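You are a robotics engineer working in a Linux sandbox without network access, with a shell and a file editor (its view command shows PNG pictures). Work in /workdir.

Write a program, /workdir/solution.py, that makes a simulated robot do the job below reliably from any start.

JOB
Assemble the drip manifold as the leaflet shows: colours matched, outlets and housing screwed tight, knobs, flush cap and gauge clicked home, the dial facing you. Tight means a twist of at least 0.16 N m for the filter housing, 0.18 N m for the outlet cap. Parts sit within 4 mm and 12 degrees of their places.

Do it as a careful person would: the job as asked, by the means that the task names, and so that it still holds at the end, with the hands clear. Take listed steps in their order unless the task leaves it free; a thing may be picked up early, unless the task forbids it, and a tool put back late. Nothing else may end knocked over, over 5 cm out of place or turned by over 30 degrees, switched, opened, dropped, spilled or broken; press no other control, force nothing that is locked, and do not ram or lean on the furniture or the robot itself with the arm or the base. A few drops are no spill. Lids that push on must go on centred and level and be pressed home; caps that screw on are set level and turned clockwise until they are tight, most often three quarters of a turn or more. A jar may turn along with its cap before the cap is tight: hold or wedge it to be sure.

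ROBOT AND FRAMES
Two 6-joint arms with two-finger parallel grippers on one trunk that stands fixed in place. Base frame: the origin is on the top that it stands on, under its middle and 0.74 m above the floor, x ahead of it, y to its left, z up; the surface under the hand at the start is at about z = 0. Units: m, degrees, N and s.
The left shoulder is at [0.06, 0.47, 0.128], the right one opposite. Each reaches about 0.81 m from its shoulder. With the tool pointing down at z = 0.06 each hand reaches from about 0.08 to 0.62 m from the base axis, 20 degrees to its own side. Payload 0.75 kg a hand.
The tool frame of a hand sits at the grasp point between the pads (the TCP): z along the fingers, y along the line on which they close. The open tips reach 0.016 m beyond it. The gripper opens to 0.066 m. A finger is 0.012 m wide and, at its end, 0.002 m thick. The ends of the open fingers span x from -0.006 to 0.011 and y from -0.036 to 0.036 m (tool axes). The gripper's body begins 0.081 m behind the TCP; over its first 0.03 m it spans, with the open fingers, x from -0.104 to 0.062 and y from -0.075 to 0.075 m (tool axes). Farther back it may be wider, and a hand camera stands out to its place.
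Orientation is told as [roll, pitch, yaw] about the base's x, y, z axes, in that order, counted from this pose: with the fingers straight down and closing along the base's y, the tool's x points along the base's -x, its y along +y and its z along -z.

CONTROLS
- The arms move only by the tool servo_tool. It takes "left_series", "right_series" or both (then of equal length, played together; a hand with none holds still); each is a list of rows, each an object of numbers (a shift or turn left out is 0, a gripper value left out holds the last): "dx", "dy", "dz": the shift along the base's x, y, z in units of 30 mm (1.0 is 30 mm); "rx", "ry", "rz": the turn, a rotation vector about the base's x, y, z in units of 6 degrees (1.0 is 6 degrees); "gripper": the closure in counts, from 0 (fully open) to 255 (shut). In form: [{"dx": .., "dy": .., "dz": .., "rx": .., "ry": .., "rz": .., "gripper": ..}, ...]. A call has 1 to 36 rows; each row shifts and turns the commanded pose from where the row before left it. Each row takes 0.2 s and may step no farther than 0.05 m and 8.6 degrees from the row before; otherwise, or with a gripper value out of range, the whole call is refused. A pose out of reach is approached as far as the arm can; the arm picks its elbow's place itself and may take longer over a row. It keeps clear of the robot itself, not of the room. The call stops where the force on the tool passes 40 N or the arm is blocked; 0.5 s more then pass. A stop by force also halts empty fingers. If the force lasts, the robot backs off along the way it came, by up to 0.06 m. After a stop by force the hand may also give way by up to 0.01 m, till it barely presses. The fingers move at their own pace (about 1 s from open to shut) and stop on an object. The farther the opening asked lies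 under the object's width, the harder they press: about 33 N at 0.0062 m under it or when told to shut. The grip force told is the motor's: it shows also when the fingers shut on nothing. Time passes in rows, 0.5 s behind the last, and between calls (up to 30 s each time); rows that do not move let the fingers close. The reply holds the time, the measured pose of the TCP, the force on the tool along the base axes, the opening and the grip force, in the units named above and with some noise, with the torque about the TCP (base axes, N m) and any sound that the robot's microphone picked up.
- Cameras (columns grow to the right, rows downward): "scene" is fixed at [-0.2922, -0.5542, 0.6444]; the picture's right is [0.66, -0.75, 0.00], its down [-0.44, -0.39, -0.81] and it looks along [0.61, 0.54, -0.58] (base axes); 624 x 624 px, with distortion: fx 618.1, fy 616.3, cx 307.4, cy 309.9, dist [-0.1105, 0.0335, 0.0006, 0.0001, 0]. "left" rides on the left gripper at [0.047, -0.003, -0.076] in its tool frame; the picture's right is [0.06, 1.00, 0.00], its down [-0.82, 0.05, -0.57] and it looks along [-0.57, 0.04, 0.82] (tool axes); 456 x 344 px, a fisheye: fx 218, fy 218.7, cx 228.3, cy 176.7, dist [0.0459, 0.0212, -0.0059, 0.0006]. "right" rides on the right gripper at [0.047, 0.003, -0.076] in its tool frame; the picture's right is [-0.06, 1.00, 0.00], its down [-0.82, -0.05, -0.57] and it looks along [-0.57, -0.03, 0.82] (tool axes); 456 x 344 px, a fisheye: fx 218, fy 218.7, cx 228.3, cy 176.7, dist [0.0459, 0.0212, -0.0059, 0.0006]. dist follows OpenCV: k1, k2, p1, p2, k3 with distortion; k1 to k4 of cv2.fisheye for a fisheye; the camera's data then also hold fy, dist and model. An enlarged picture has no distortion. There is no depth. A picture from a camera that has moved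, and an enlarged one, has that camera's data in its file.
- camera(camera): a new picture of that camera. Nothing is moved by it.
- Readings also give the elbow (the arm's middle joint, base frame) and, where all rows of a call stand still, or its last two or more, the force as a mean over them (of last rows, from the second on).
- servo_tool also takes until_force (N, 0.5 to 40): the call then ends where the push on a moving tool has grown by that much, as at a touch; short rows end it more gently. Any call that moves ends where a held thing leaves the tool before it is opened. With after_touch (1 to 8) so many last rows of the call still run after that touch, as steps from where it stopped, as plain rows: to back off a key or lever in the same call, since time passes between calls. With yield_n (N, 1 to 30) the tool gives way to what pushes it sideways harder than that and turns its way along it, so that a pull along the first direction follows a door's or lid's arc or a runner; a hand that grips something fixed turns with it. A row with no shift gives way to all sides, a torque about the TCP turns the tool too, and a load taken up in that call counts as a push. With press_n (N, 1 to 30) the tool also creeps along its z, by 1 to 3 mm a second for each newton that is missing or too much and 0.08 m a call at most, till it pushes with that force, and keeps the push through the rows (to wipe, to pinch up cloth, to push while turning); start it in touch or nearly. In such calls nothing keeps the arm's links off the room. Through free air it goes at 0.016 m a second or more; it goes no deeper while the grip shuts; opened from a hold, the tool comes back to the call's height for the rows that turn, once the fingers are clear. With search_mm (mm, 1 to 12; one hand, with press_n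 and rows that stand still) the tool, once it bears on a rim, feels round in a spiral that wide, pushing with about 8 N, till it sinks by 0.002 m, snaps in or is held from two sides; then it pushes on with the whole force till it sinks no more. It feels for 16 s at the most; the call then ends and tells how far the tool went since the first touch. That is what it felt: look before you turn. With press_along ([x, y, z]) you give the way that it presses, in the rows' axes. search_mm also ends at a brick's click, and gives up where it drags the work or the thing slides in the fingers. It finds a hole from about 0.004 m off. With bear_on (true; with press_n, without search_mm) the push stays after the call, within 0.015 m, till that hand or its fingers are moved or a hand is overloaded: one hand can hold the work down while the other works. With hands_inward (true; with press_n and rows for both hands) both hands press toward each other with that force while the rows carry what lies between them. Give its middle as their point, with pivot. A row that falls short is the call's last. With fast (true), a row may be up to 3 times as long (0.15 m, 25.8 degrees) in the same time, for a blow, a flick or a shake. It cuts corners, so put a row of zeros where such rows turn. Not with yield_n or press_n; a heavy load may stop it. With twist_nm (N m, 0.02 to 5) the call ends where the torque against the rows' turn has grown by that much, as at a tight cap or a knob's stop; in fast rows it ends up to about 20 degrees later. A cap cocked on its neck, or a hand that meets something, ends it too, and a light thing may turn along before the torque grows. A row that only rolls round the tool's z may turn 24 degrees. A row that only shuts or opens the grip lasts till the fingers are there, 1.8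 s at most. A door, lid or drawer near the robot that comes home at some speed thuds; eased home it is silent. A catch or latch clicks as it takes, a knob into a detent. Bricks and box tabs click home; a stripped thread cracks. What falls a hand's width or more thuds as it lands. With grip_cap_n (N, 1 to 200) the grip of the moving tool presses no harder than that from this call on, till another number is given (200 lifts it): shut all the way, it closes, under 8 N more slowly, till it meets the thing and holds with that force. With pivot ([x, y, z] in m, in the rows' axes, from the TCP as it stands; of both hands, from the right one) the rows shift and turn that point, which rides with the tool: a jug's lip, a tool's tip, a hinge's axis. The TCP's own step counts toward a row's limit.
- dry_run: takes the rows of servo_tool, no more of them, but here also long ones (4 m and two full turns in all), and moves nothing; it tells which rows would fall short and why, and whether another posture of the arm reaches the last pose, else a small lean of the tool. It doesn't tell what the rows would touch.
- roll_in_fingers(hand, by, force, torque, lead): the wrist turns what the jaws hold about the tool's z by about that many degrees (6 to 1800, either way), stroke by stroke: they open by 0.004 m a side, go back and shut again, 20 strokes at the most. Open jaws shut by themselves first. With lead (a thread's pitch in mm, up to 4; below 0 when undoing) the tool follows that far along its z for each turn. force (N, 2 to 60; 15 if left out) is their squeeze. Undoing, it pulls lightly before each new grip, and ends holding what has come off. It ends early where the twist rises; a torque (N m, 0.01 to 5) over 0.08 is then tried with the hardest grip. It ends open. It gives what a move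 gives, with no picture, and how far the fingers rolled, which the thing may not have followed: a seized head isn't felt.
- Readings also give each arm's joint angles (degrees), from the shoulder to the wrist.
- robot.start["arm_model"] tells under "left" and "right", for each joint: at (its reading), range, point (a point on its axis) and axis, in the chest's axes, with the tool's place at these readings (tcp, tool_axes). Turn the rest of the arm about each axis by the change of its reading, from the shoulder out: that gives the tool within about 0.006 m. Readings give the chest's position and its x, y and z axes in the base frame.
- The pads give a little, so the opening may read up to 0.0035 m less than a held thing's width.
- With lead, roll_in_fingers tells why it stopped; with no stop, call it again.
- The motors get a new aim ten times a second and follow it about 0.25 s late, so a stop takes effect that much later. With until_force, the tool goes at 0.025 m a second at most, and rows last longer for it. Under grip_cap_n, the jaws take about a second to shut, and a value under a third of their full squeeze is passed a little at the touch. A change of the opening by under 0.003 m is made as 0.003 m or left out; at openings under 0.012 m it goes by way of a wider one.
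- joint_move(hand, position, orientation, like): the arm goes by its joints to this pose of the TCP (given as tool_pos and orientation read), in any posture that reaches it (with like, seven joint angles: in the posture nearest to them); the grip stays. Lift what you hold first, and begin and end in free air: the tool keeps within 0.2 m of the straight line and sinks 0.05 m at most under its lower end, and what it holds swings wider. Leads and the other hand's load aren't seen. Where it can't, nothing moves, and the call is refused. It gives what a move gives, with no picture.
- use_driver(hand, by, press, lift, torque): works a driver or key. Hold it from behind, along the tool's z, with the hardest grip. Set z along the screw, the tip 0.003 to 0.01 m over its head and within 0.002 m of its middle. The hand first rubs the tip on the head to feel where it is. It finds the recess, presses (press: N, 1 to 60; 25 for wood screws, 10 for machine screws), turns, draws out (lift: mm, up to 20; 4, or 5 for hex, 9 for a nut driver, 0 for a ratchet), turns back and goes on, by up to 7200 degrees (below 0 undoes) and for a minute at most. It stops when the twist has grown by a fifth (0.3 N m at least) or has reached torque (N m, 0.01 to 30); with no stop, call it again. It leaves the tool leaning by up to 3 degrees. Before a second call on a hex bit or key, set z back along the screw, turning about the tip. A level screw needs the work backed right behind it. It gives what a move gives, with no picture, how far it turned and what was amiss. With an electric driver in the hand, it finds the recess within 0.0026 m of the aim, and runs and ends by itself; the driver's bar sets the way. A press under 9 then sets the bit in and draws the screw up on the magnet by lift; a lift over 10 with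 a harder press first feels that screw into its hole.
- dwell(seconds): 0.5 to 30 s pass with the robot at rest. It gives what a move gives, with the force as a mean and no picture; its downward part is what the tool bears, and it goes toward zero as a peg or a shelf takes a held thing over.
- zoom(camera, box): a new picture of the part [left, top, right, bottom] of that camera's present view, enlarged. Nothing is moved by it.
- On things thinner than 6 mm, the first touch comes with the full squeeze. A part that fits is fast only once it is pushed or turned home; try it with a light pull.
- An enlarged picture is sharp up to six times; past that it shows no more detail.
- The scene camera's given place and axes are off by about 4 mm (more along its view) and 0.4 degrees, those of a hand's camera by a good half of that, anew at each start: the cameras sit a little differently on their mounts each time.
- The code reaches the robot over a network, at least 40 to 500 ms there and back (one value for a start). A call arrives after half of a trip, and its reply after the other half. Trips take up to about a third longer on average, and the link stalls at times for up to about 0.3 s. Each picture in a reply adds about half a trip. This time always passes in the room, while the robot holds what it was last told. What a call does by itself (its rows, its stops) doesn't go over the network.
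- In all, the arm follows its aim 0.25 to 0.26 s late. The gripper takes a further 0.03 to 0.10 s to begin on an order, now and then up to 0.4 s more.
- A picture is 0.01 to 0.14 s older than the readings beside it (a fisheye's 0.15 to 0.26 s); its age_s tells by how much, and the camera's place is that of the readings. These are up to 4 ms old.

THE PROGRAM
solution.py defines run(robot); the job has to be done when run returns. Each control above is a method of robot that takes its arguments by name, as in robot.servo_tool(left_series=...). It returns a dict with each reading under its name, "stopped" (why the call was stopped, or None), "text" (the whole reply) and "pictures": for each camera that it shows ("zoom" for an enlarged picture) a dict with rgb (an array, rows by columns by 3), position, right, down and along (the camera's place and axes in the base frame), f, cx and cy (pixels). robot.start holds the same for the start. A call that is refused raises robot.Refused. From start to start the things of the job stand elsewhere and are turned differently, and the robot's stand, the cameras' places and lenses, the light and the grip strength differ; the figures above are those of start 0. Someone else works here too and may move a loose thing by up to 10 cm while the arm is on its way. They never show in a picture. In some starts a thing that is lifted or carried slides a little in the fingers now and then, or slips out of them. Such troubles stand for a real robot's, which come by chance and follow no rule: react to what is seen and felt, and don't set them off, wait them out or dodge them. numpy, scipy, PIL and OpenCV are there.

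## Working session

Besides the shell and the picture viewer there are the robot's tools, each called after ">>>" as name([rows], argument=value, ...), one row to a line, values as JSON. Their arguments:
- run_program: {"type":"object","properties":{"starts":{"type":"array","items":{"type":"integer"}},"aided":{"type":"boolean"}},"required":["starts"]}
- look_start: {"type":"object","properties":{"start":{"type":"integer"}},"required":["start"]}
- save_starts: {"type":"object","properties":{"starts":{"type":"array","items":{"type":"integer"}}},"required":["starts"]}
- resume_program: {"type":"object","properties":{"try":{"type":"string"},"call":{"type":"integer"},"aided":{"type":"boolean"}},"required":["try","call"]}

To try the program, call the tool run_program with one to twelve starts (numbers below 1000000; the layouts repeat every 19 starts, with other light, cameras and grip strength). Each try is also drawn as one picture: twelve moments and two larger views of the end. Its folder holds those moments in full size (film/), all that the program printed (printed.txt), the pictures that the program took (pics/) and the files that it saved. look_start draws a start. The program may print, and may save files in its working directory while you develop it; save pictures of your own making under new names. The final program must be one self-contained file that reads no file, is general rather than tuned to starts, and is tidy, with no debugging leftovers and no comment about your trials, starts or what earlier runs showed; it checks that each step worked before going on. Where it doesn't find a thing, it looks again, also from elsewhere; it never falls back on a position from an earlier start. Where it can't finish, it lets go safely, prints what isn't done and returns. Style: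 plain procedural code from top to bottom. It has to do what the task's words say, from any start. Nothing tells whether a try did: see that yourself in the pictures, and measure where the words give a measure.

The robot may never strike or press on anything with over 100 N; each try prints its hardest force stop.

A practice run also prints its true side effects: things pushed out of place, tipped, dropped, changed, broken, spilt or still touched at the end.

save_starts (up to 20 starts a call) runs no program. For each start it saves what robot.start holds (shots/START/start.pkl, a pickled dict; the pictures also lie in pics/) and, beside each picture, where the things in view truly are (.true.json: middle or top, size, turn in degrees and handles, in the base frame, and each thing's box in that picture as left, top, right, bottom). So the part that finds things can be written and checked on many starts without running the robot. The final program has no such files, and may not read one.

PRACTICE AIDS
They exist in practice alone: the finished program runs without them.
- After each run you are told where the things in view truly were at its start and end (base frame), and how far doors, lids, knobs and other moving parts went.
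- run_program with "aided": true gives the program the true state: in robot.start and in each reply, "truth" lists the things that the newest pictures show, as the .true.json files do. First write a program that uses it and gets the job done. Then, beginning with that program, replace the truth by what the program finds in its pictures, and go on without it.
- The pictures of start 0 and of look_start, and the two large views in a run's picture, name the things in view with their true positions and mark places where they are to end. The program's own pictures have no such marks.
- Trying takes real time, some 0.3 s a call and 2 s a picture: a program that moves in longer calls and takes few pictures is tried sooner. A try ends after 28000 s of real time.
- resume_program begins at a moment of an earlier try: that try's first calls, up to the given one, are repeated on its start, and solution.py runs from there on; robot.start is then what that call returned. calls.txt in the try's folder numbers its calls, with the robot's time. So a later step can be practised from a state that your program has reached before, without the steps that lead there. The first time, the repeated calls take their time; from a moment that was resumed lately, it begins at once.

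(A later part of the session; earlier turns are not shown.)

```bash
cd /workdir; cat src/s1_math* src/s2_vision* src/s3_shapes* src/s4_arm*
```

```text
"""Assembles the drip manifold as its leaflet shows.

Every thing is described by a few rods and boxes. Their edges are matched with the hand cameras' pictures. That tells
where the parts lie, how they sit in the fingers and, from the manifold, where the hands truly are.
Poses are 4x4 matrices in metres, in the base frame. Shapes are given in millimetres.
"""
from collections import namedtuple
from itertools import product

import cv2
import numpy as np
from numpy.linalg import inv, norm
from scipy.optimize import minimize
from scipy.spatial.transform import Rotation

MM = 0.001
DEG = np.pi / 180
HANDS = ('left', 'right')
UP, DOWN = (0, 0, 1), [0, 0, -1]


class Trouble(Exception):
    """A step did not work."""


class Record:
    """Named values."""

    def __init__(self, **values):
        vars(self).update(values)


# ---------------------------------------------------------------- poses

def unit(v):
    v = np.asarray(v, float)
    return v / (norm(v, axis=-1, keepdims=True) + 1e-15)


def shifted(x=0.0, y=0.0, z=0.0):
    pose = np.eye(4)
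    pose[:3, 3] = x, y, z
    return pose


def turned(x=0.0, y=0.0, z=0.0):
    """The turn by a rotation vector."""
    pose = np.eye(4)
    pose[:3, :3] = cv2.Rodrigues(np.array([x, y, z], float))[0]
    return pose


def from_twist(twist):
    return shifted(*twist[:3]) @ turned(*twist[3:])


def to_twist(pose):
    return np.r_[pose[:3, 3], Rotation.from_matrix(pose[:3, :3]).as_rotvec()]


def difference(goal, pose):
    """Shift and turn, along the base's axes, that take pose to goal."""
    return np.r_[goal[:3, 3] - pose[:3, 3], Rotation.from_matrix(goal[:3, :3] @ pose[:3, :3].T).as_rotvec()]


def is_near(pose, other, distance, angle):
    way = difference(pose, other)
    return norm(way[:3]) < distance and norm(way[3:]) < angle


def carry(pose, points):
    return np.asarray(points, float) @ pose[:3, :3].T + pose[:3, 3]


def moved_to(pose, point):
    return shifted(*(point - pose[:3, 3])) @ pose


def turned_about(frame, angle):
    """The turn about a frame's z that looks clockwise from above."""
    return frame @ turned(z=-angle) @ inv(frame)


def wrap(angle):
    return (angle + np.pi) % (2 * np.pi) - np.pi


def heading(vector):
    return np.arctan2(vector[1], vector[0])


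def angle_between(a, b):
    return np.arccos(np.clip(unit(a) @ unit(b), -1, 1))


def aligning(a, b):
    """The least turn that lays direction a on direction b."""
    return turned(*unit(np.cross(a, b)) * angle_between(a, b))


def tilt_of(tool):
    """How far the fingers are from pointing straight down."""
    return np.arccos(np.clip(-tool[2, 2], -1, 1))


def pointing(point, yaw, lean=0.0):
    """A tool pose with the fingers down, then leaned so that they point ahead, along the yaw."""
    return shifted(*point) @ turned(z=yaw) @ turned(y=np.pi - lean)


# ---------------------------------------------------------------- cameras

def project(pic, points):
    """Pixels of points that are given in the camera's frame."""
    points = np.asarray(points, float)
    if pic.get('model') == 'fisheye':
        off_axis = norm(points[..., :2], axis=-1) + 1e-12
        angle = np.arctan2(off_axis, points[..., 2])
        scale = angle * np.polyval([*pic['dist'][::-1], 1], angle ** 2) / off_axis
    else:
        scale = 1 / np.maximum(points[..., 2], 1e-4)
    return points[..., :2] * scale[..., None] * (pic['f'], pic.get('fy', pic['f'])) + (pic['cx'], pic['cy'])


def rays(pic, pixels):
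    """Unit rays through pixels, in the camera's frame."""
    flat = (np.asarray(pixels, float) - (pic['cx'], pic['cy'])) / (pic['f'], pic.get('fy', pic['f']))
    if pic.get('model') != 'fisheye':
        return unit(np.concatenate([flat, np.ones_like(flat[..., :1])], -1))
    angle = bent = norm(flat, axis=-1, keepdims=True) + 1e-12
    for _ in range(8):
        angle = bent / np.polyval([*pic['dist'][::-1], 1], angle ** 2)
    return np.concatenate([flat / bent * np.sin(angle), np.cos(angle)], -1)


def pixels_of(pic, points):
    return project(pic, carry(inv(pic['pose']), points))


def at_height(pic, pixels, z):
    """Where the rays through pixels meet a level plane."""
    eye, along = pic['pose'][:3, 3], rays(pic, pixels) @ pic['pose'][:3, :3].T
    return eye + along * ((z - eye[2]) / np.minimum(along[..., 2:], -1e-3))


def in_view(pic, pixels, margin=4):
    """Which pixels lie in the picture and beside the fingers."""
    height, width = pic['hidden'].shape
    inside = (pixels >= margin).all(-1) & (pixels < (width - margin, height - margin)).all(-1)
    u, v = np.clip(pixels.round().astype(int), 0, (width - 1, height - 1)).T
    return inside & ~pic['hidden'][v, u].T


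def softened(pic, stride=1):
    """The picture, blurred for reading it at every so many pixels."""
    if stride not in pic['soft']:
        pic['soft'][stride] = cv2.GaussianBlur(pic['rgb'].astype(np.float32), (0, 0), 0.8 * stride)
    return pic['soft'][stride]


def colours_at(pic, pixels, stride=1):
    u, v = np.moveaxis(pixels.astype(np.float32), -1, 0)
    return cv2.remap(softened(pic, stride), u, v, cv2.INTER_LINEAR, borderMode=cv2.BORDER_REPLICATE)


def contrast(step, mean):
    """A step of colour as one of brightness and two of hue. Shadows hardly change the hue, so it counts for more."""
    return step / (mean + 20) @ np.array([[1 / 3, 2.1, -1.2], [1 / 3, -2.1, -1.2], [1 / 3, 0, 2.4]], np.float32)


def along_step(found, wanted):
    """How much of a contrast is the wanted one. A slight step of brightness may be reversed by a shadow."""
    parts = found * unit(wanted)
    reversible = (abs(wanted[..., 0]) < 0.5) & (parts[..., 0] < 0)
    return parts.sum(-1) - 1.7 * parts[..., 0] * reversible


# ---------------------------------------------------------------- shapes and their edges

# A solid is the unit cylinder or the unit cube, mapped by its frame. Edges to be matched: t(op), b(ottom), s(ides).
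Solid = namedtuple('Solid', 'round frame colour edges')


def rod(colour, radius, z0, z1, edges='', x=0, y=0):
    frame = shifted(x * MM, y * MM, (z0 + z1) / 2 * MM) @ np.diag([radius * MM, radius * MM, (z1 - z0) / 2 * MM, 1])
    return Solid(True, frame, np.array(colour, float), edges)


def box(colour, x0, x1, y0, y1, z0, z1, edges=''):
    low, high = np.array([x0, y0, z0]) * MM, np.array([x1, y1, z1]) * MM
    return Solid(False, shifted(*(low + high) / 2) @ np.diag([*(high - low) / 2, 1]), np.array(colour, float), edges)


def placed(shape, pose):
    return [solid._replace(frame=pose @ solid.frame) for solid in shape]


def cast(solids, along, up):
    """Depth, shaded colour and number of the solid that each ray from the origin meets."""
    depth, colour, which = np.full(len(along), 9.0), np.zeros((len(along), 3)), np.full(len(along), -1)
    for number, solid in enumerate(solids):
        middle = solid.frame[:3, 3]
        beyond = middle @ middle - (solid.frame[:3, :3] ** 2).sum()
        near = np.flatnonzero(along @ middle > np.sqrt(beyond)) if beyond > 0 else np.arange(len(along))
        if not len(near):
            continue
        back = inv(solid.frame)
        eye, ray = back[:3, 3], along[near] @ back[:3, :3].T + 1e-12
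        enter, leave = (-np.sign(ray) - eye) / ray, (np.sign(ray) - eye) / ray
        if solid.round:
            a, b = (ray[:, :2] ** 2).sum(1), ray[:, :2] @ eye[:2]
            square = b * b - a * (eye[:2] @ eye[:2] - 1)
            root = np.sqrt(np.maximum(square, 0))
            enter[:, 0] = enter[:, 1] = np.where(square > 0, (-b - root) / a, 9)
            leave[:, 0] = leave[:, 1] = (root - b) / a
        face, far = enter.argmax(1), enter.max(1)
        hit = (far < leave.min(1)) & (far > 0) & (far < depth[near])
        near, far, ray, face = near[hit], far[hit], ray[hit], face[hit]
        normal = -np.sign(ray) * np.eye(3)[face]
        if solid.round:
            normal[face < 2, :2] = (eye + ray * far[:, None])[face < 2, :2]
        depth[near], which[near] = far, number
        colour[near] = solid.colour * (0.72 + 0.28 * unit(normal @ back[:3, :3]) @ up)[:, None]
    return depth, colour, which


def outline(solid, per_radian):
    """Points along a solid's edges as seen from the origin, and the edges' directions, on the unit solid."""
    counts = norm(solid.frame[:3, :3], axis=0) * per_radian / max(norm(solid.frame[:3, 3]), 0.05)
    points, tangents, lines = [np.zeros((0, 3))], [np.zeros((0, 3))], []
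    for z, name in ((1, 't'), (-1, 'b')):
        if name in solid.edges and solid.round:
            around = np.linspace(0, 2 * np.pi, int(np.clip(6.3 * counts[0], 10, 160)), endpoint=False)
            points.append(np.c_[np.cos(around), np.sin(around), np.full(len(around), z)])
            tangents.append(np.c_[-np.sin(around), np.cos(around), 0 * around])
        elif name in solid.edges:
            lines += [((0, -1, z), 0), ((0, 1, z), 0), ((-1, 0, z), 1), ((1, 0, z), 1)]
    if 's' in solid.edges and solid.round:
        eye = inv(solid.frame)[:2, 3]
        if norm(eye) > 1.2:
            sides = heading(eye) + np.arccos(1 / norm(eye)) * np.array([-1, 1])
            lines += [((np.cos(side), np.sin(side), 0), 2) for side in sides]
    elif 's' in solid.edges:
        lines += [((x, y, 0), 2) for x in (-1, 1) for y in (-1, 1)]
    for middle, axis in lines:
        count = int(np.clip(2 * counts[axis], 2, 120))
        tangents.append(np.tile(np.eye(3)[axis], (count, 1)))
        points.append(middle + tangents[-1] * ((np.arange(count)[:, None] + 0.5) / count * 2 - 1))
    return np.vstack(points), np.vstack(tangents)


def normals_of(pic, points, tangents):
    along = unit(project(pic, points + 1e-4 * unit(tangents)) - project(pic, points))
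    return np.c_[-along[:, 1], along[:, 0]]


def visible_edges(pic, shape, pose, backdrop, spacing=4):
    """The edges that the picture should show: points in the shape's frame, normals in the picture, colour steps."""
    to_camera = inv(pic['pose'])
    solids = placed(shape, to_camera @ pose)
    outlines = [outline(solid, pic['f'] / spacing) for solid in solids]
    owner = np.concatenate([np.full(len(points), number) for number, (points, _) in enumerate(outlines)])
    points = np.vstack([carry(solid.frame, points) for solid, (points, _) in zip(solids, outlines)])
    tangents = np.vstack([tangents @ solid.frame[:3, :3].T for solid, (_, tangents) in zip(solids, outlines)])
    keep = (points[:, 2] > 0.02) & in_view(pic, project(pic, points))
    points, tangents, owner = points[keep], tangents[keep], owner[keep]
    pixels, normals = project(pic, points), normals_of(pic, points, tangents)
    beside = rays(pic, np.vstack([pixels + normals * off for off in (0.7, -0.7, 2.2, -2.2)]))
    depth, colour, which = cast(solids + placed(backdrop, to_camera), beside, to_camera[:3, 2])
    depth, colour, which = depth.reshape(4, -1), colour.reshape(4, -1, 3), which.reshape(4, -1)
    steps = contrast(colour[0] - colour[1], colour[:2].mean(0))
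    keep = (which[:2] == owner).any(0) & (which[:2] == which[2:]).all(0) & (which >= 0).all(0)
    keep &= (depth[:2].min(0) > norm(points, axis=1) * (1 - 14 / pic['f']) - MM) & (norm(steps, axis=1) > 0.12)
    return Record(points=carry(inv(to_camera @ pose), points[keep]), normals=normals[keep], steps=steps[keep])


def seek_edges(pic, pixels, edges, reach):
    """How far along its normal each edge is found, and how clearly."""
    stride = int(np.ceil(reach / 8))
    offsets = np.arange(-np.ceil(reach / stride) - 2, np.ceil(reach / stride) + 3) * stride
    grid = pixels[:, None] + edges.normals[:, None] * offsets[:, None]
    sideways = edges.normals[:, None, ::-1] * (1.2, -1.2) * stride
    profile = sum(colours_at(pic, grid + side * sideways, stride) for side in (-1, 0, 1)) / 3
    slope = contrast(profile[:, 2:] - profile[:, :-2], profile[:, 1:-1])
    clarity = along_step(slope, edges.steps[:, None])
    rise = clarity * (profile[:, 1:-1].mean(2) + 20)
    clarity = clarity * np.clip(clarity / (norm(slope, axis=2) + 1e-6), 0, 1) ** 2
    peak = (rise[:, 1:-1] >= rise[:, 2:]) & (rise[:, 1:-1] > rise[:, :-2])
    clarity = np.where(peak, np.minimum(clarity[:, 1:-1], 0.6 * norm(edges.steps, axis=1)[:, None]), 0)
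    rows, best = np.arange(len(pixels)), (clarity * np.exp(-0.7 * (offsets[2:-2] / reach) ** 2)).argmax(1)
    before, top, after = rise[rows, best], rise[rows, best + 1], rise[rows, best + 2]
    between = np.clip(0.5 * (before - after) / np.minimum(before - 2 * top + after, -1e-6), -0.5, 0.5)
    return offsets[2:-2][best] + between * stride, np.clip((clarity[rows, best] - 0.025) / 0.1, 0, 1)


def fit_shape(pic, shape, pose, backdrop, doubt, reaches=(8, 6, 4, 3), guess=None):
    """Moves a pose, within its covariance (of a twist in its own frame), until the edges lie on the picture's."""
    twist = np.zeros(6) if guess is None else to_twist(inv(pose) @ guess)
    prior, to_camera = inv(doubt), inv(pic['pose'])
    for turn, reach in enumerate(reaches):
        if turn % 2 == 0:
            edges = visible_edges(pic, shape, pose @ from_twist(twist), backdrop)
        if len(edges.points) < 10:
            return Record(pose=pose, twist=np.zeros(6), doubt=doubt, match=0.0, count=0, middle=np.zeros(3))
        pixels = pixels_of(pic, carry(pose @ from_twist(twist), edges.points))
        offsets, clarity = seek_edges(pic, pixels, edges, reach)
        found = pixels + edges.normals * offsets[:, None]
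        for width in reach * np.array([1, 0.6, 0.4, 0.3]):
            frame = to_camera @ pose @ from_twist(twist)
            points = carry(frame, edges.points)
            pixels = project(pic, points)
            miss = ((found - pixels) * edges.normals).sum(1)
            slopes = np.stack([((project(pic, points + 1e-5 * axis) - pixels) * edges.normals).sum(1) / 1e-5
                               for axis in frame[:3, :3].T], 1)
            slopes = np.c_[slopes, np.cross(edges.points, slopes)]
            weights = clarity / (1 + (miss / width) ** 2) ** 2 / 4
            knowledge = slopes.T @ (slopes * weights[:, None]) + prior
            step = np.linalg.solve(knowledge, slopes.T @ (weights * miss) - prior @ twist)
            twist = to_twist(from_twist(twist) @ from_twist(step))
    matched = (clarity > 0.05) & (abs(miss) < max(1.5, 0.4 * reach))
    DEV.overlay(pic, pixels, matched)  #D
    return Record(pose=pose @ from_twist(twist), twist=twist, doubt=inv(knowledge), match=matched.mean(),
                           count=int(matched.sum()), middle=edges.points.mean(0))


def best_shift(pic, shape, pose, backdrop, reach, stride=2):
    """The shift in the picture, up to reach pixels, at which a shape's edges match best, and how well they do."""
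    edges = visible_edges(pic, shape, pose, backdrop, 2 * stride)
    if len(edges.points) < 10:
        return np.zeros(2), 0.0
    image = softened(pic, stride)
    slopes = np.dstack([contrast(cv2.Sobel(image, -1, *order), image) for order in ((1, 0), (0, 1))]) * (stride / 4)
    count = int(reach / stride)
    span = count * stride
    slopes = np.pad(slopes, ((span, span), (span, span), (0, 0)))
    pixels = pixels_of(pic, carry(pose, edges.points)).round().astype(int)
    some = np.linspace(0, len(pixels) - 1, min(len(pixels), 250)).astype(int)
    score = 0
    for (u, v), normal, step in zip(pixels[some], edges.normals[some], edges.steps[some]):
        window = slopes[v:v + 2 * span + 1:stride, u:u + 2 * span + 1:stride]
        rise = along_step(window[..., :3] * normal[0] + window[..., 3:] * normal[1], step)
        score = score + np.clip(rise, 0, 0.25) * (rise ** 2 / (np.einsum('ijk,ijk->ij', window, window) + 1e-9)) ** 2
    row, column = np.unravel_index(score.argmax(), score.shape)
    return (np.array([column, row]) - count) * stride, score.max() / len(some)


def find_shape(pic, shape, pose, backdrop, doubt):
    """Fits a shape, after a search for it that is as wide as its covariance calls for."""
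    points = visible_edges(pic, shape, pose, backdrop).points
    guess, reaches = pose, (6, 4, 3, 3)
    if len(points) >= 10:
        lever = np.c_[np.eye(3), np.cross(np.eye(3), points.mean(0)).T]
        distance = norm(carry(pose, points.mean(0)) - pic['pose'][:3, 3])
        blur = np.sqrt(np.trace(lever @ doubt @ lever.T) / 2) * pic['f'] / distance
        if blur > 2.5:
            shift, _ = best_shift(pic, shape, pose, backdrop, min(4 * blur, 90), 2 if blur < 14 else 3)
            pixel = pixels_of(pic, carry(pose, points)).mean(0)
            guess = pic['pose'] @ aligning(rays(pic, pixel), rays(pic, pixel + shift)) @ inv(pic['pose']) @ pose
            reaches = (12, 8, 6, 5, 4, 3)
    return fit_shape(pic, shape, pose, backdrop, doubt, reaches, guess)


def spread(shifts, turns, frame=np.eye(4)):
    """A twist's covariance, from standard deviations (mm, degrees) along the axes of a frame and about them."""
    lever = np.kron(np.eye(2), frame[:3, :3])
    lever[:3, 3:] = np.cross(frame[:3, 3], frame[:3, :3].T).T
    lever = lever * np.r_[np.broadcast_to(shifts, 3) * MM, np.broadcast_to(turns, 3) * DEG]
    return lever @ lever.T


# ---------------------------------------------------------------- the things

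GREY, BLACK, HOLE, WHITE = (100, 103, 108), (30, 32, 34), (11, 11, 13), (163, 166, 166)
BRASS, WOOD, CLEAR, STEEL = (155, 125, 38), (165, 127, 84), (126, 147, 160), (140, 140, 143)
BOARD, TABLE, MIRROR = (138, 134, 112), (116, 140, 119), (100, 120, 103)
COLOURS = {'green': (48, 100, 62), 'orange': (165, 92, 37), 'blue': (37, 73, 128), 'red': (130, 33, 39)}
GROUND = [box(TABLE, -2000, 2000, -2000, 2000, -10, 0)]

# The manifold's frame lies on the table under the first outlet: x away from the robot, y to its left.
LINES = (0, -64, -128, -192)
VALVE_X, LABEL_X, RAIL_X, PORT_Y, FILTER_Y, BOARD_TOP = -45.2, -70, 43, 60, 124, 18.2


def manifold_shape(labels):
    shape = [box(BOARD, -82, 58, -240, 184, 0, BOARD_TOP), box(BLACK, 33.2, 52.5, -220, 28, 18, 42.3, 'ts')]
    pipe = [rod(GREY, 16.5, -215, 170), rod(GREY, 19, -236, -215), rod(BRASS, 18, 170, 196, 'tbs')]
    shape += placed(pipe, shifted(z=37.5 * MM) @ turned(x=-np.pi / 2))
    for y, label in zip(LINES, labels):
        shape += [box(COLOURS[label], LABEL_X - 8.5, LABEL_X + 8.5, y - 24, y + 24, 18, BOARD_TOP + 0.05, 't'),
                  rod(GREY, 16, 37, 63, y=y), rod((120, 123, 130), 13.35, 63, 78, 't', y=y),
                  rod((45, 46, 50), 8.4, 78, 78.05, 't', y=y), box(GREY, VALVE_X, 0, y - 7, y + 7, 24, 40),
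                  rod(GREY, 11, 18, 47, 't', VALVE_X, y), rod(BRASS, 3.3, 47, 56, 'tbs', VALVE_X, y),
                  box(HOLE, RAIL_X - 2.6, RAIL_X + 2.6, y - 7.4, y + 7.4, 42.3, 42.35, 't')]
    shape += [rod(GREY, 11.7, 37, 70.7, y=PORT_Y), rod((45, 95, 170), 10, 70.7, 72.2, 't', y=PORT_Y),
              rod(BLACK, 6.4, 72.2, 72.25, 't', y=PORT_Y), rod(BLACK, 24, 18, 62.4, 'ts', y=FILTER_Y),
              rod(BLACK, 19, 62.4, 74.2, 'ts', y=FILTER_Y), rod(HOLE, 13.45, 74.2, 74.25, 't', y=FILTER_Y)]
    return shape + [box(BLACK, -24, 24, y - 5, y + 5, 18, 40.5) for y in (88, -32, -160)]


# The markers lean a little in their rack.
RACK_SLOTS = [shifted(x * MM, 0, 17 * MM) @ turned(y=3 * DEG) @ shifted(z=-12 * MM) for x in (-69, -23, 23, 69)]


def part_shape(kind, colour=None):
    """A part as it stands in the manifold, with the origin at its lower end."""
    tint = COLOURS.get(colour)
    if kind == 'knob':
        return [rod((120, 124, 124), 12.1, 0, 14.7, 'bs'), rod((190, 193, 193), 12.1, 14.7, 15, 't')]
    if kind == 'insert':
        return [rod(tint, 7.4, 0, 16.3, 'bs'), rod(tint, 12.5, 16.3, 24.2, 'tbs')]
    if kind == 'cap':
        return [rod(BLACK, 18, 0, 23, 'tbs'), rod(BLACK, 3, 23, 42, 'ts')]
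    if kind == 'screen':
        return [rod(WHITE, 13, 0, 8.5, 'tbs'), rod(GREY, 12.8, 8.5, 50, 's'), rod(WHITE, 13, 50, 58, 'tbs'),
                rod(BLACK, 8.5, 58, 58.05, 't')]
    if kind == 'housing':
        return [rod(BLACK, 27, 0, 18, 'tbs'), rod(CLEAR, 23.1, 18, 59.3, 'ts'), rod(CLEAR, 4.9, 59.3, 69, 'ts')]
    if kind == 'flush cap':
        return [rod(BRASS, 11, 0, 15, 'tbs')]
    if kind == 'gauge':
        case = [rod(WHITE, 22, -10.2, -10, 'b'), rod(MIRROR, 22, -10, 10), rod(STEEL, 22, 10, 10.2, 't')]
        stem = [rod(BRASS, 5.8, 0, 15, 'bs'), rod(BRASS, 10, 15, 25, 'bs')]
        return stem + placed(case, shifted(z=45 * MM) @ turned(y=np.pi / 2))
    if kind == 'stand':
        return [box(WOOD, -28, 28, -28, 28, 0, 18, 't'), rod(BLACK, 6.6, 18, 18.05, 't')]
    if kind == 'rack':
        return [box(WOOD, -95, 95, -25.3, 25.3, 0, 28, 't')]
    flag = [box(tint, -2, 2, -22, 22, 74.5, 95.5, 's'), box(tint, -2, 2, -16.5, 16.5, 69, 101, 'tb')]
    corners = [rod(tint, 5.5, -2, 2, 'tbs', -z, y) for z in (74.5, 95.5) for y in (-16.5, 16.5)]
    return [box(tint, -2, 2, -7, 7, 0, 69, 'bs')] + flag + placed(corners, turned(y=np.pi / 2))


# ---------------------------------------------------------------- the arms

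GIVE = np.array([0.45, 0.455, 0.4, 1.3, 0.8, 2.5]) * DEG         # how far each joint trails its command, per N m
PLAY = GIVE * [[-0.25, -2.5, -1.7, -0.11, -0.33, -0.04], [0.3, 1.7, 1.4, 0.11, 0.35, 0.04]]      # by friction alone
LOWEST = np.array([-170, -80, 20, -150, 18, -168]) * DEG         # joint angles as joints_for counts them
HIGHEST = np.array([170, 76, 160, 150, 118, 168]) * DEG
STILL = [{}]


def tool_reading(reply, hand):
    pose = shifted(*reply[hand + '_tool_pos'])
    pose[:3, :3] = Rotation.from_euler('xyz', reply[hand + '_orientation'], degrees=True).as_matrix() * (-1, 1, -1)
    return pose


def camera_reading(pic):
    pose = shifted(*pic['position'])
    pose[:3, :3] = Rotation.from_matrix(np.array([pic['right'], pic['down'], pic['along']]).T).as_matrix()
    return pose


def new_arm(start, hand):
    model, lens = start['arm_model'][hand], dict(start['pictures'][hand])
    shoulder, elbow, wrist = (np.array(model['point'][joint]) for joint in (1, 3, 5))
    lens['size'] = lens.pop('rgb').shape[1::-1]
    return Record(
        hand=hand, side=np.sign(shoulder[1]), shoulder=shoulder + start['chest position'], lens=lens,
        lengths=(norm(elbow - shoulder), norm(wrist - elbow), norm(model['tcp'] - wrist)),
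        mount=inv(tool_reading(start, hand)) @ camera_reading(lens), errors=3 + 21 * HANDS.index(hand),
        held=None, grasp=np.eye(4), width=0.055, gain=np.ones(3), failed=[])


def pose_for(arm, joints):
    upper, fore, hand = arm.lengths
    elbow = shifted(*arm.shoulder) @ turned(z=joints[0]) @ turned(y=joints[1]) @ shifted(z=upper)
    wrist = elbow @ turned(y=joints[2]) @ shifted(z=fore)
    return wrist @ turned(z=joints[3]) @ turned(y=joints[4]) @ turned(z=joints[5]) @ shifted(z=hand)


def joints_for(arm, pose):
    """Waist, shoulder, elbow, forearm roll, wrist pitch and wrist roll. Out of reach, the elbow is straight."""
    upper, fore, hand = arm.lengths
    wrist = pose[:3, 3] - hand * pose[:3, 2] - arm.shoulder
    elbow = np.arccos(np.clip((wrist @ wrist - upper ** 2 - fore ** 2) / (2 * upper * fore), -1, 1))
    shoulder = np.arctan2(norm(wrist[:2]), wrist[2]) - np.arctan2(fore * np.sin(elbow), upper + fore * np.cos(elbow))
    rest = (inv(turned(z=heading(wrist)) @ turned(y=shoulder + elbow)) @ pose)[:3, :3]
    return np.array([heading(wrist), shoulder, elbow, heading(rest[:, 2]), np.arccos(np.clip(rest[2, 2], -1, 1)),
                     np.arctan2(rest[2, 1], -rest[2, 0])])


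def leeway(arm, pose):
    """How far the joints are from their limits. Below zero, the pose is out of reach."""
    joints = joints_for(arm, pose)
    return min((joints - LOWEST).min(), (HIGHEST - joints).min())


# The readings are off. A Kalman filter holds the manifold's x, y and yaw and, for each arm, the offsets of its joints
# (6), of its base (3), of its camera (6) and a rest that changes as the arm moves (6).
ARM_DOUBT = np.r_[np.array([1, 0.6, 0.8, 2.5, 2, 3]) * DEG, 0.7 * MM, 0.7 * MM, 3 * MM,
                  np.full(3, 2.2 * MM), np.full(3, 0.25 * DEG), np.full(3, 0.6 * MM), np.full(3, 0.15 * DEG)]


def true_tool(arm, reading, errors):
    own = errors[arm.errors:]
    return shifted(*own[6:9]) @ pose_for(arm, joints_for(arm, reading) + own[:6]) @ from_twist(own[15:21])


def true_mount(arm, errors):
    return arm.mount @ from_twist(errors[arm.errors + 9:arm.errors + 15])


def true_board(errors):
    return shifted(*errors[:2]) @ turned(z=errors[2])


def tool_pose(job, arm):
    return true_tool(arm, tool_reading(job.reply, arm.hand), job.errors)


def reading_for(job, arm, pose):
    own = job.errors[arm.errors:]
    return pose_for(arm, joints_for(arm, shifted(*-own[6:9]) @ pose @ inv(from_twist(own[15:21]))) - own[:6])


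def note_reply(job, reply):
    """Keeps the newest readings. The passing part of an arm's error fades with the way that it has gone."""
    for arm in job.arms:
        way = difference(tool_reading(reply, arm.hand), tool_reading(job.reply, arm.hand))
        fade = np.ones(len(job.errors))
        passing = slice(arm.errors + 15, arm.errors + 21)
        fade[passing] = np.exp(-norm(way[:3]) / 0.15 - norm(way[3:]) / 1.0)
        job.errors *= fade
        job.doubt *= np.outer(fade, fade)
        job.doubt[passing, passing] += np.diag((1 - fade[passing] ** 2) * ARM_DOUBT[15:] ** 2)
    job.reply = reply


def row_of(step):
    return dict(zip(('dx', 'dy', 'dz', 'rx', 'ry', 'rz'), map(float, np.r_[step[:3] / 0.03, step[3:] / (6 * DEG)])))


def against_sag(arm, joints):
    """The pose to command so that the arm's own weight leaves the joints at these angles."""
    outward = pose_for(arm, joints)[:2, 2] @ (np.cos(joints[0]), np.sin(joints[0]))
    elbow = 0.47 * np.sin(joints[1] + joints[2]) + 0.3 * outward
    return pose_for(arm, joints - np.array([0, 0.84 * np.sin(joints[1]) + elbow, elbow, 0, 0, 0]) * DEG)


def rows_through(arm, commands, stride=0.045, turn=8.4):
    """Rows that lead the joints' commands from the first set of angles through the others."""
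    rows, poses = [], [against_sag(arm, command) for command in commands]
    for here, there in zip(poses, poses[1:]):
        step = difference(there, here)
        count = int(np.ceil(max(norm(step[:3]) / stride, norm(step[3:]) / (turn * DEG), 1e-6)))
        rows += [row_of(step / count)] * count
    return rows


def fell_short(job):
    return 'out of reach' in job.reply['text']


def servo(job, arm, rows, **options):
    """Plays rows, unless the arm is stopped or falls short. Returns why it was stopped, if it was."""
    for first in range(0, len(rows), 36):
        try:
            note_reply(job, job.robot.servo_tool(**{arm.hand + '_series': rows[first:first + 36]}, **options))
        except job.robot.Refused as refusal:
            raise Trouble('a move was refused: %s' % refusal)
        job.heard += job.reply.get('heard', '')
        if job.reply['stopped'] or job.reply.get('heard') or fell_short(job):  #D
            DEV.log('   reply:', job.reply['stopped'], '| heard', job.reply.get('heard'), [v for k, v in job.reply.items() if 'out of reach' in k])  #D
        if arm.held and 'left the tool' in (job.reply['stopped'] or ''):
            raise Trouble('the %s left the fingers' % arm.held.kind)
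        if job.reply['stopped'] or fell_short(job):
            break
    return job.reply['stopped']


def joints_at(job, arm, pose):
    return joints_for(arm, reading_for(job, arm, pose))


def joint_state(job, arm):
    """The joints' angles and, reckoned from the motors' torque, how far their commands lead them."""
    joints = joints_for(arm, tool_reading(job.reply, arm.hand))
    wrists = [pose_for(arm, joints + step) @ shifted(z=-arm.lengths[2]) for step in np.eye(7, 6, -1) * 1e-6]
    slopes = np.array([difference(wrist, wrists[0]) for wrist in wrists[1:]]) / 1e-6
    force = job.reply.get(arm.hand + '_mean force', job.reply[arm.hand + '_ft_force'])
    lead = -GIVE * (slopes @ np.r_[force, job.reply[arm.hand + '_wrist_torque']])
    return joints, 0.4 * lead + 0.6 * np.clip(lead, *PLAY)


def commands_for(job, arm, path):
    """The present command, and those that take the joints along a path in spite of their friction."""
    here, lead = joint_state(job, arm)
    commands = [here + lead]
    for there in path:
        here, lead = there, np.clip(lead + 6 * (there - here), *PLAY)
        commands.append(there + lead)
    return commands


def follow(job, arm, poses, stride=0.045, **options):
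    commands = commands_for(job, arm, [joints_at(job, arm, pose) for pose in poses])
    return servo(job, arm, rows_through(arm, commands, stride) + STILL, **options)


def relax(job, arm):
    """Takes the command back to where the arm is, so that it presses no more."""
    joints, lead = joint_state(job, arm)
    servo(job, arm, rows_through(arm, [joints + lead, joints]))
```

```bash
cd /workdir; cat src/s5_sight* src/s6_find*
```

```text
# ---------------------------------------------------------------- looking

# A finger as the hulls of its blade and its knuckle: z, half its width, and its inner and outer face (mm).
FINGER = [[(17, 6.8, -0.7, 3.5), (-40, 19.5, 1, 24), (-62, 19.5, 3, 24)],
          [(-34, 15, 4, 33), (-40, 21, 4, 35), (-52, 22, 4, 35), (-90, 16, 4, 38)]]


def finger_hulls(opening):
    return [np.array([(x * width, side * (opening / 2 / MM + face), z) for z, width, *faces in hull
                      for face in faces for x in (-1, 1)]) * MM for hull in FINGER for side in (-1, 1)]


def place_picture(job, arm, pic):
    """Gives a picture its camera's best known pose and marks what the fingers hide."""
    mount = true_mount(arm, job.errors)
    pic['tool'] = true_tool(arm, pic['reading'], job.errors)
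    pic['pose'] = pic['tool'] @ mount
    hidden = np.zeros(pic['rgb'].shape[:2], np.uint8)
    for hull in finger_hulls(pic['opening']):
        points = carry(inv(mount), np.vstack([(hull[:, None] * share + hull * (1 - share)).reshape(-1, 3)
                                              for share in (0.25, 0.5)]))
        corners = np.clip(project(pic, points[points[:, 2] > 0.004]), -3000, 3000).astype(np.int32)
        cv2.fillConvexPoly(hidden, cv2.convexHull(corners), 1)
    if pic.get('model') == 'fisheye':
        rows, columns = np.indices(hidden.shape)
        hidden[np.hypot(columns - pic['cx'], rows - pic['cy']) > 0.545 * hidden.shape[1]] = 1
    pic['hidden'] = cv2.dilate(hidden, np.ones((5, 5), np.uint8)) > 0


def take_picture(job, arm, middle=None, radius=None):
    """The hand camera's whole view, or an enlarged part that holds a ball."""
    if middle is None:
        pic = dict(job.robot.camera(camera=arm.hand)['pictures'][arm.hand])
    else:
        seen = carry(inv(tool_pose(job, arm) @ true_mount(arm, job.errors)), middle)
        half = np.clip(arm.lens['f'] * np.arctan(radius / norm(seen)), 38, 170)
        centre = np.clip(project(arm.lens, seen), half, np.array(arm.lens['size']) - half)
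        pic = dict(job.robot.zoom(camera=arm.hand, box=np.r_[centre - half, centre + half].tolist())['pictures']['zoom'])
        pic.update(cx=pic['cx'] - 0.5, cy=pic['cy'] - 0.5)
    pic.update(reading=camera_reading(pic) @ inv(arm.mount), opening=job.reply[arm.hand + '_opening'], soft={})
    place_picture(job, arm, pic)
    return pic


def whole_shape(job, thing):
    """A thing's solids, with those of whatever sits in it."""
    return thing.shape + [solid for part in job.things if part.base is thing for solid in placed(part.shape, part.pose)]


def backdrop_for(job, but):
    """The solids of everything known, except one thing and whatever sits in it."""
    others = [thing for thing in job.things + [job.board] if but not in (thing, thing.base)]
    return GROUND + [solid for thing in others for solid in placed(thing.shape, pose_of(job, thing))]


def pose_of(job, thing):
    """Things that are held, or that sit in something, ride with what carries them."""
    if thing is job.board:
        return true_board(job.errors)
    if thing.arm:
        return tool_pose(job, thing.arm) @ thing.pose
    return pose_of(job, thing.base) @ thing.pose if thing.base else thing.pose


def sight_board(job, arm, pic, least=22):
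    """Corrects the filter by the manifold's edges in a picture. Tells whether enough of them were found."""
    def seen(errors):
        return inv(true_tool(arm, pic['reading'], errors) @ true_mount(arm, errors)) @ true_board(errors)

    back = inv(seen(job.errors))
    slopes = np.array([to_twist(back @ seen(job.errors + step)) for step in np.eye(len(job.errors)) * 1e-6]).T / 1e-6
    doubt = slopes @ job.doubt @ slopes.T
    fit = find_shape(pic, whole_shape(job, job.board), true_board(job.errors), backdrop_for(job, job.board), doubt)
    surprise = np.sqrt(fit.twist @ inv(doubt) @ fit.twist)
    DEV.log('board', arm.hand, 'match', fit.match, fit.count, 'surprise', surprise, 'move', (carry(fit.pose, fit.middle) - carry(true_board(job.errors), fit.middle)) / MM, fit.twist[3:] / DEG)  #D
    if fit.match < 0.43 or fit.count < least or surprise > min(fit.count / 5, 9):
        return False
    gain = job.doubt @ slopes.T @ inv(doubt)
    for _ in range(3):
        job.errors = job.errors + gain @ to_twist(inv(pic['pose'] @ seen(job.errors)) @ fit.pose)
    job.doubt = job.doubt - gain @ (doubt - fit.doubt) @ gain.T
    passing = slice(arm.errors + 15, arm.errors + 21)
    job.doubt[passing, passing] += np.diag(ARM_DOUBT[15:] ** 2) / 10
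    place_picture(job, arm, pic)
    return True


def allow_for_sliding(job, shift=0.0015, turn=0.25 * DEG):
    """The manifold is loose, so it may have moved a little whenever it was touched."""
    job.doubt[:3, :3] += np.diag([shift, shift, turn]) ** 2


def sight_board_again(job, arm, pic):
    """Finds the manifold in a whole picture, also if it has been pushed, unless the fingers hide nearly all of it."""
    DEV.case(job, arm, pic, 'board')  #D
    if len(visible_edges(pic, job.board.shape, true_board(job.errors), backdrop_for(job, job.board)).points) < 50:
        return
    for shift in (0, 0.008, 0.03):
        allow_for_sliding(job, shift, 3 * shift)
        if sight_board(job, arm, pic, 100 if shift else 22):
            DEV.show(pic, 'board')  #D
            return
    DEV.show(pic, 'board lost')  #D
    job.lost = True
    raise Trouble('the manifold is not where it was')



# ---------------------------------------------------------------- finding things

PALETTE = dict(COLOURS, table=TABLE, board=BOARD, wood=WOOD, brass=BRASS, white=WHITE, clear=CLEAR)
SORTS = list(PALETTE) + ['black', 'unseen']


def chroma(colours):
    logs = np.log(np.asarray(colours, np.float32) + 8)
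    return logs[..., ::2] - logs[..., 1:2]


def sorts_of(colours):
    """The number, in SORTS, of each colour."""
    sorts = ((chroma(colours)[..., None, :] - chroma(list(PALETTE.values()))) ** 2).sum(-1).argmin(-1)
    return np.where(np.max(colours, -1) < 58, SORTS.index('black'), sorts)


def over_table(points):
    return (abs(points[..., 1]) < 0.56) & (points[..., 0] > -0.08) & (points[..., 0] < 0.68)


def sort_pixels(arm, pic):
    """Sorts a picture's pixels by colour. The table's colour makes up for the light and the camera's cast."""
    if 'sorts' not in pic:
        pixels = np.argwhere(~pic['hidden'][::6, ::6])[:, ::-1] * 6
        colours = softened(pic)[pixels[:, 1], pixels[:, 0]][over_table(at_height(pic, pixels, 0))]
        tones = chroma(colours)
        greenish = (norm(tones - chroma(TABLE / arm.gain), axis=1) < 0.15) & (colours[:, 1] > 60)
        if greenish.sum() > 200:
            arm.gain = TABLE / np.median(colours[greenish], axis=0)
        pic['sorts'] = np.where(pic['hidden'], SORTS.index('unseen'), sorts_of(softened(pic) * arm.gain))
    return pic['sorts']


def vivid(arm, pic):
    """For each of the four colours, the pixels of its hue, even where white print thins it."""
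    sort_pixels(arm, pic)
    tones, hues = chroma(softened(pic) * arm.gain), unit(chroma(list(COLOURS.values())))
    return (unit(tones) @ hues.T > 0.92) & ((norm(tones, axis=2) > 0.3) & ~pic['hidden'])[..., None]


AKIN = np.eye(len(SORTS))
for one, other in (('white', 'clear'), ('white', 'board'), ('brass', 'wood'), ('orange', 'wood'), ('blue', 'clear'),
                   ('green', 'black'), ('blue', 'black'), ('red', 'black'), ('clear', 'white'), ('wood', 'board'),
                   ('red', 'wood'), ('red', 'orange'), ('wood', 'orange'), ('wood', 'brass'), ('table', 'white')):
    AKIN[SORTS.index(one), SORTS.index(other)] = 0.6
CUBE = np.array([(x, y, z) for x in (-1, 1) for y in (-1, 1) for z in (-1, 1)])


def likeness(pic, shape, pose):
    """How well the sorted pixels agree with a shape at a pose, and how much of the shape is in view."""
    solids = placed(shape, inv(pic['pose']) @ pose)
    corners = np.vstack([carry(solid.frame, CUBE) for solid in solids])
    if corners[:, 2].min() < 0.01:
        return 0.0, 0.0
    corners = np.clip(project(pic, corners), -200, 650)
    low, size = corners.min(0), np.ptp(corners, axis=0) + 1
    low, size = low - 0.12 * size.min(), size + 0.24 * size.min()
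    pixels = low + size * np.indices((30, 30)).reshape(2, -1).T / 29
    seen = in_view(pic, pixels, 0)
    if seen.sum() < 50:
        return 0.0, 0.0
    which = cast(solids, rays(pic, pixels), np.zeros(3))[2]
    inside = which[seen] >= 0
    if inside.sum() < 10:
        return 0.0, 0.0
    u, v = np.minimum(pixels[seen].round().astype(int), np.array(pic['sorts'].shape[::-1]) - 1).T
    found, wanted = pic['sorts'][v, u], sorts_of([solid.colour for solid in shape])
    agreeing = AKIN[wanted[which[seen]], found][inside].sum()
    stray = (found[~inside, None] == wanted[wanted != SORTS.index('table')]).any(1).sum()
    return agreeing / (inside.sum() + stray), inside.sum() / (which >= 0).sum()


def resting(shape, pose):
    """The pose, raised or lowered until the shape just touches the table."""
    lows = [solid.frame[2, 3] - abs(solid.frame[2, 2]) - (norm if solid.round else np.sum)(abs(solid.frame[2, :2]))
            for solid in placed(shape, pose)]
    return shifted(z=-min(lows)) @ pose


# For each kind of thing: the colours that it is sought by, and the tilts in which it can rest, the usual one first.
KINDS = {'knob': (['white'], (0, 90)), 'insert': (list(COLOURS), (0, 75, 180)), 'cap': (['black'], (0, 90)),
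         'screen': (['white', 'clear'], (0, 90)), 'housing': (['clear', 'white'], (96, 0)),
         'flush cap': (['brass'], (0, 90)), 'gauge': (['brass', 'white'], (-90,)), 'marker': (list(COLOURS), (90,)),
         'stand': (['wood'], (0,)), 'rack': (['wood'], (0,))}
ROUND = ('knob', 'insert', 'cap', 'screen', 'housing', 'flush cap')


def new_thing(kind, colour, pose, base=None):
    """A thing's pose is told from the arm that holds it, else from the base that it sits in, else from the robot."""
    return Record(kind=kind, colour=colour, shape=part_shape(kind, colour), pose=pose, arm=None, base=base, trust=1.0,
                  moves=0)


def is_loose(thing):
    return not (thing.arm or thing.base)


def is_upright(pose):
    return pose[2, 2] > 0.9


def is_on_end(thing):
    return thing.kind in ROUND and abs(thing.pose[2, 2]) > 0.9


def middle_of(job, thing):
    points = shape_points(thing.shape)
    return carry(pose_of(job, thing), (points.min(0) + points.max(0)) / 2)


def guesses_for(pic, sort, pixel, area):
    """Things, in each way that they can rest, whose parts of that colour would show as this patch."""
    for kind, (sought_by, tilts) in KINDS.items():
        if sort not in sought_by:
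            continue
        colour = sort if sort in COLOURS else None
        shape = part_shape(kind, colour)
        own = [solid for solid in shape if AKIN[sorts_of(solid.colour), SORTS.index(sort)]]
        sizes = np.array([np.sort(norm(solid.frame[:3, :3], axis=0))[1:].prod() * 4 for solid in own])
        middle = np.average([solid.frame[:3, 3] for solid in own], axis=0, weights=sizes)
        for tilt in tilts:
            yaws = range(0, 180, 20) if sort == 'wood' else [0] if tilt in (0, 180) else range(0, 360, 30)
            poses = [resting(shape, turned(z=yaw * DEG) @ turned(y=tilt * DEG)) for yaw in yaws]
            spot = at_height(pic, pixel, carry(poses[0], middle)[2])
            if 0.12 < area * (norm(spot - pic['pose'][:3, 3]) / pic['f']) ** 2 / sizes.sum() < 2.6:
                poses = [shifted(*spot - carry(pose, middle)) @ pose for pose in poses]
                yield new_thing(kind, colour, max(poses, key=lambda pose: likeness(pic, shape, pose)[0]))


def climb(job, pics, thing, sizes=(1, 0.5, 0.25)):
    """Slides and turns a thing on the table, in ever smaller steps, while its likeness in some pictures grows."""
    def score(pose):
        return sum(likeness(pic, thing.shape, pose)[0] for pic in pics)

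    best, steps = score(thing.pose), np.vstack([np.eye(3), -np.eye(3)])
    for size in sizes:
        for x, y, yaw in (steps[steps[:, 2] == 0] if is_on_end(thing) else steps) * size * (4 * MM, 4 * MM, 10 * DEG):
            move = shifted(x, y) @ turned_about(shifted(*middle_of(job, thing)), yaw)
            for _ in range(4):
                value = score(move @ thing.pose)
                if value <= best:
                    break
                best, thing.pose = value, move @ thing.pose
    return best


def blot_out(pic, solids, margin):
    """Marks as unseen what some solids cover."""
    grid = np.indices(pic['sorts'].shape)[::-1, 1::3, 1::3]
    if 'rays' not in pic:
        pic['rays'] = rays(pic, grid.reshape(2, -1).T)
    covered = cast(placed(solids, inv(pic['pose'])), pic['rays'], np.zeros(3))[2] >= 0
    covered = cv2.resize(covered.reshape(grid.shape[1:]).astype(np.uint8), pic['sorts'].shape[::-1])
    pic['hidden'] = pic['hidden'] | (cv2.dilate(covered, np.ones((2 * margin + 1,) * 2, np.uint8)) > 0)


def bare_table(job, arm, pic):
    """A picture's sorted pixels, with everything marked as unseen that can't be a loose thing."""
    pic = dict(pic, sorts=sort_pixels(arm, pic))
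    pixels = np.moveaxis(np.indices(pic['sorts'].shape)[::-1], 0, -1)
    pic['hidden'] = cv2.dilate(pic['hidden'].astype(np.uint8), np.ones((13, 13), np.uint8)) > 0
    pic['hidden'] |= ~over_table(at_height(pic, pixels, 0.01))
    seated = [solid for thing in job.things if not is_loose(thing) for solid in placed(thing.shape, pose_of(job, thing))]
    blot_out(pic, placed(job.board.shape, true_board(job.errors)) + job.fixtures + seated, 4)
    return pic


def candidates_in(job, pic, sorts=('wood', 'brass', 'black', 'white', 'clear', *COLOURS)):
    """Things that the coloured patches of a picture may be."""
    found = []
    for sort in sorts:
        mask = ((pic['sorts'] == SORTS.index(sort)) & ~pic['hidden']).astype(np.uint8)
        _, _, stats, centres = cv2.connectedComponentsWithStats(cv2.morphologyEx(mask, cv2.MORPH_OPEN, np.ones((3, 3))))
        for area, centre in zip(stats[1:, cv2.CC_STAT_AREA], centres[1:]):
            guesses = [(likeness(pic, guess.shape, guess.pose)[0], guess) for guess in guesses_for(pic, sort, centre, area)]
            found += [guess for value, guess in sorted(guesses, key=lambda pair: -pair[0])[:4] if value > 0.25]
    for guess in found:
        climb(job, [pic], guess)
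    return found


def trust_in(job, pic, thing):
    """A thing's likeness, weighed by how closely and fully it is seen, by its size and by how usual its tilt is."""
    value, seen = likeness(pic, thing.shape, thing.pose)
    grain = norm(middle_of(job, thing) - pic['pose'][:3, 3]) / pic['f'] / MM
    usual = abs(thing.pose[2, 2] - np.cos(KINDS[thing.kind][1][0] * DEG)) < 0.3
    size = norm(np.ptp(shape_points(thing.shape), axis=0))
    if value < 0.45 or seen < 0.6:
        return 0.0
    return value + 0.12 * usual + 0.15 * np.log(size / 0.035) - 0.4 * (1 - seen) - 0.15 * max(grain - 0.5, 0)


def overlap(one, other):
    """Whether two loose things would have to be in the same space."""
    solids = placed(one.shape, one.pose), placed(other.shape, other.pose)
    cores = [np.vstack([carry(solid.frame, 0.4 * CUBE) for solid in own]) for own in solids]
    return clearance(cores[0], solids[1]) < 0 or clearance(cores[1], solids[0]) < 0


def scan(job, arm, pic):
    """Brings the list of loose things up to date with a picture."""
    pic = bare_table(job, arm, pic)
    doubted = []
    for thing in [thing for thing in job.things if is_loose(thing)]:
        if likeness(pic, thing.shape, thing.pose)[1] > 0.6:
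            again = new_thing(thing.kind, thing.colour, thing.pose)
            if climb(job, [pic], again) > 0.75 and thing.trust > max(0.7, trust_in(job, pic, again) - 0.1):
                blot_out(pic, placed(again.shape, again.pose), 2)
            else:
                doubted.append((thing, again))
    found, accepted = candidates_in(job, pic) + [again for _, again in doubted], []
    while found:
        for guess in found:
            guess.trust = trust_in(job, pic, guess)
        found = sorted([guess for guess in found if guess.trust > 0.4], key=lambda guess: guess.trust)
        if found:
            accepted.append(found.pop())
            blot_out(pic, placed(accepted[-1].shape, accepted[-1].pose), 2)
            found = [guess for guess in found if not overlap(guess, accepted[-1])]
    for thing, again in doubted:
        value, seen = likeness(pic, again.shape, again.pose)
        if value < 0.25 and seen > 0.6 and thing.kind not in ('stand', 'rack'):
            DEV.log('gone', thing.kind, thing.pose[:3, 3])  #D
            job.things.remove(thing)
    for guess in accepted:
        take_in(job, guess)


def take_in(job, guess):
    """Adds a finding to the known things, unless a better one stands against it."""
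    rivals = [thing for thing in job.things if is_loose(thing) and overlap(thing, guess)]
    if any(thing.trust > guess.trust for thing in rivals):
        return
    same = [thing for thing in rivals if (thing.kind, thing.colour) == (guess.kind, guess.colour)][:1]
    job.things = [thing for thing in job.things if thing not in rivals or thing in same]
    if same:
        unturned = is_on_end(guess) and guess.pose[:3, 2] @ same[0].pose[:3, 2] > 0.9
        same[0].pose = moved_to(same[0].pose, guess.pose[:3, 3]) if unturned else guess.pose
        same[0].trust = guess.trust
    else:
        job.things.append(guess)


def refine(job, pic, thing, shift=3.0):
    """Lays a resting thing's edges on the picture's. Tells how well they match."""
    pose = pose_of(job, thing)
    level = inv(pose) @ shifted(*middle_of(job, thing))
    doubt = spread((shift, shift, 1.5), (0.7, 0.7, 0.01 if is_on_end(thing) else 6), level)
    fit = find_shape(pic, whole_shape(job, thing), pose, backdrop_for(job, thing), doubt)
    DEV.keep(pic)  #D
    if fit.match > 0.3:
        thing.pose = thing.pose @ from_twist(fit.twist)
    return fit.match
```

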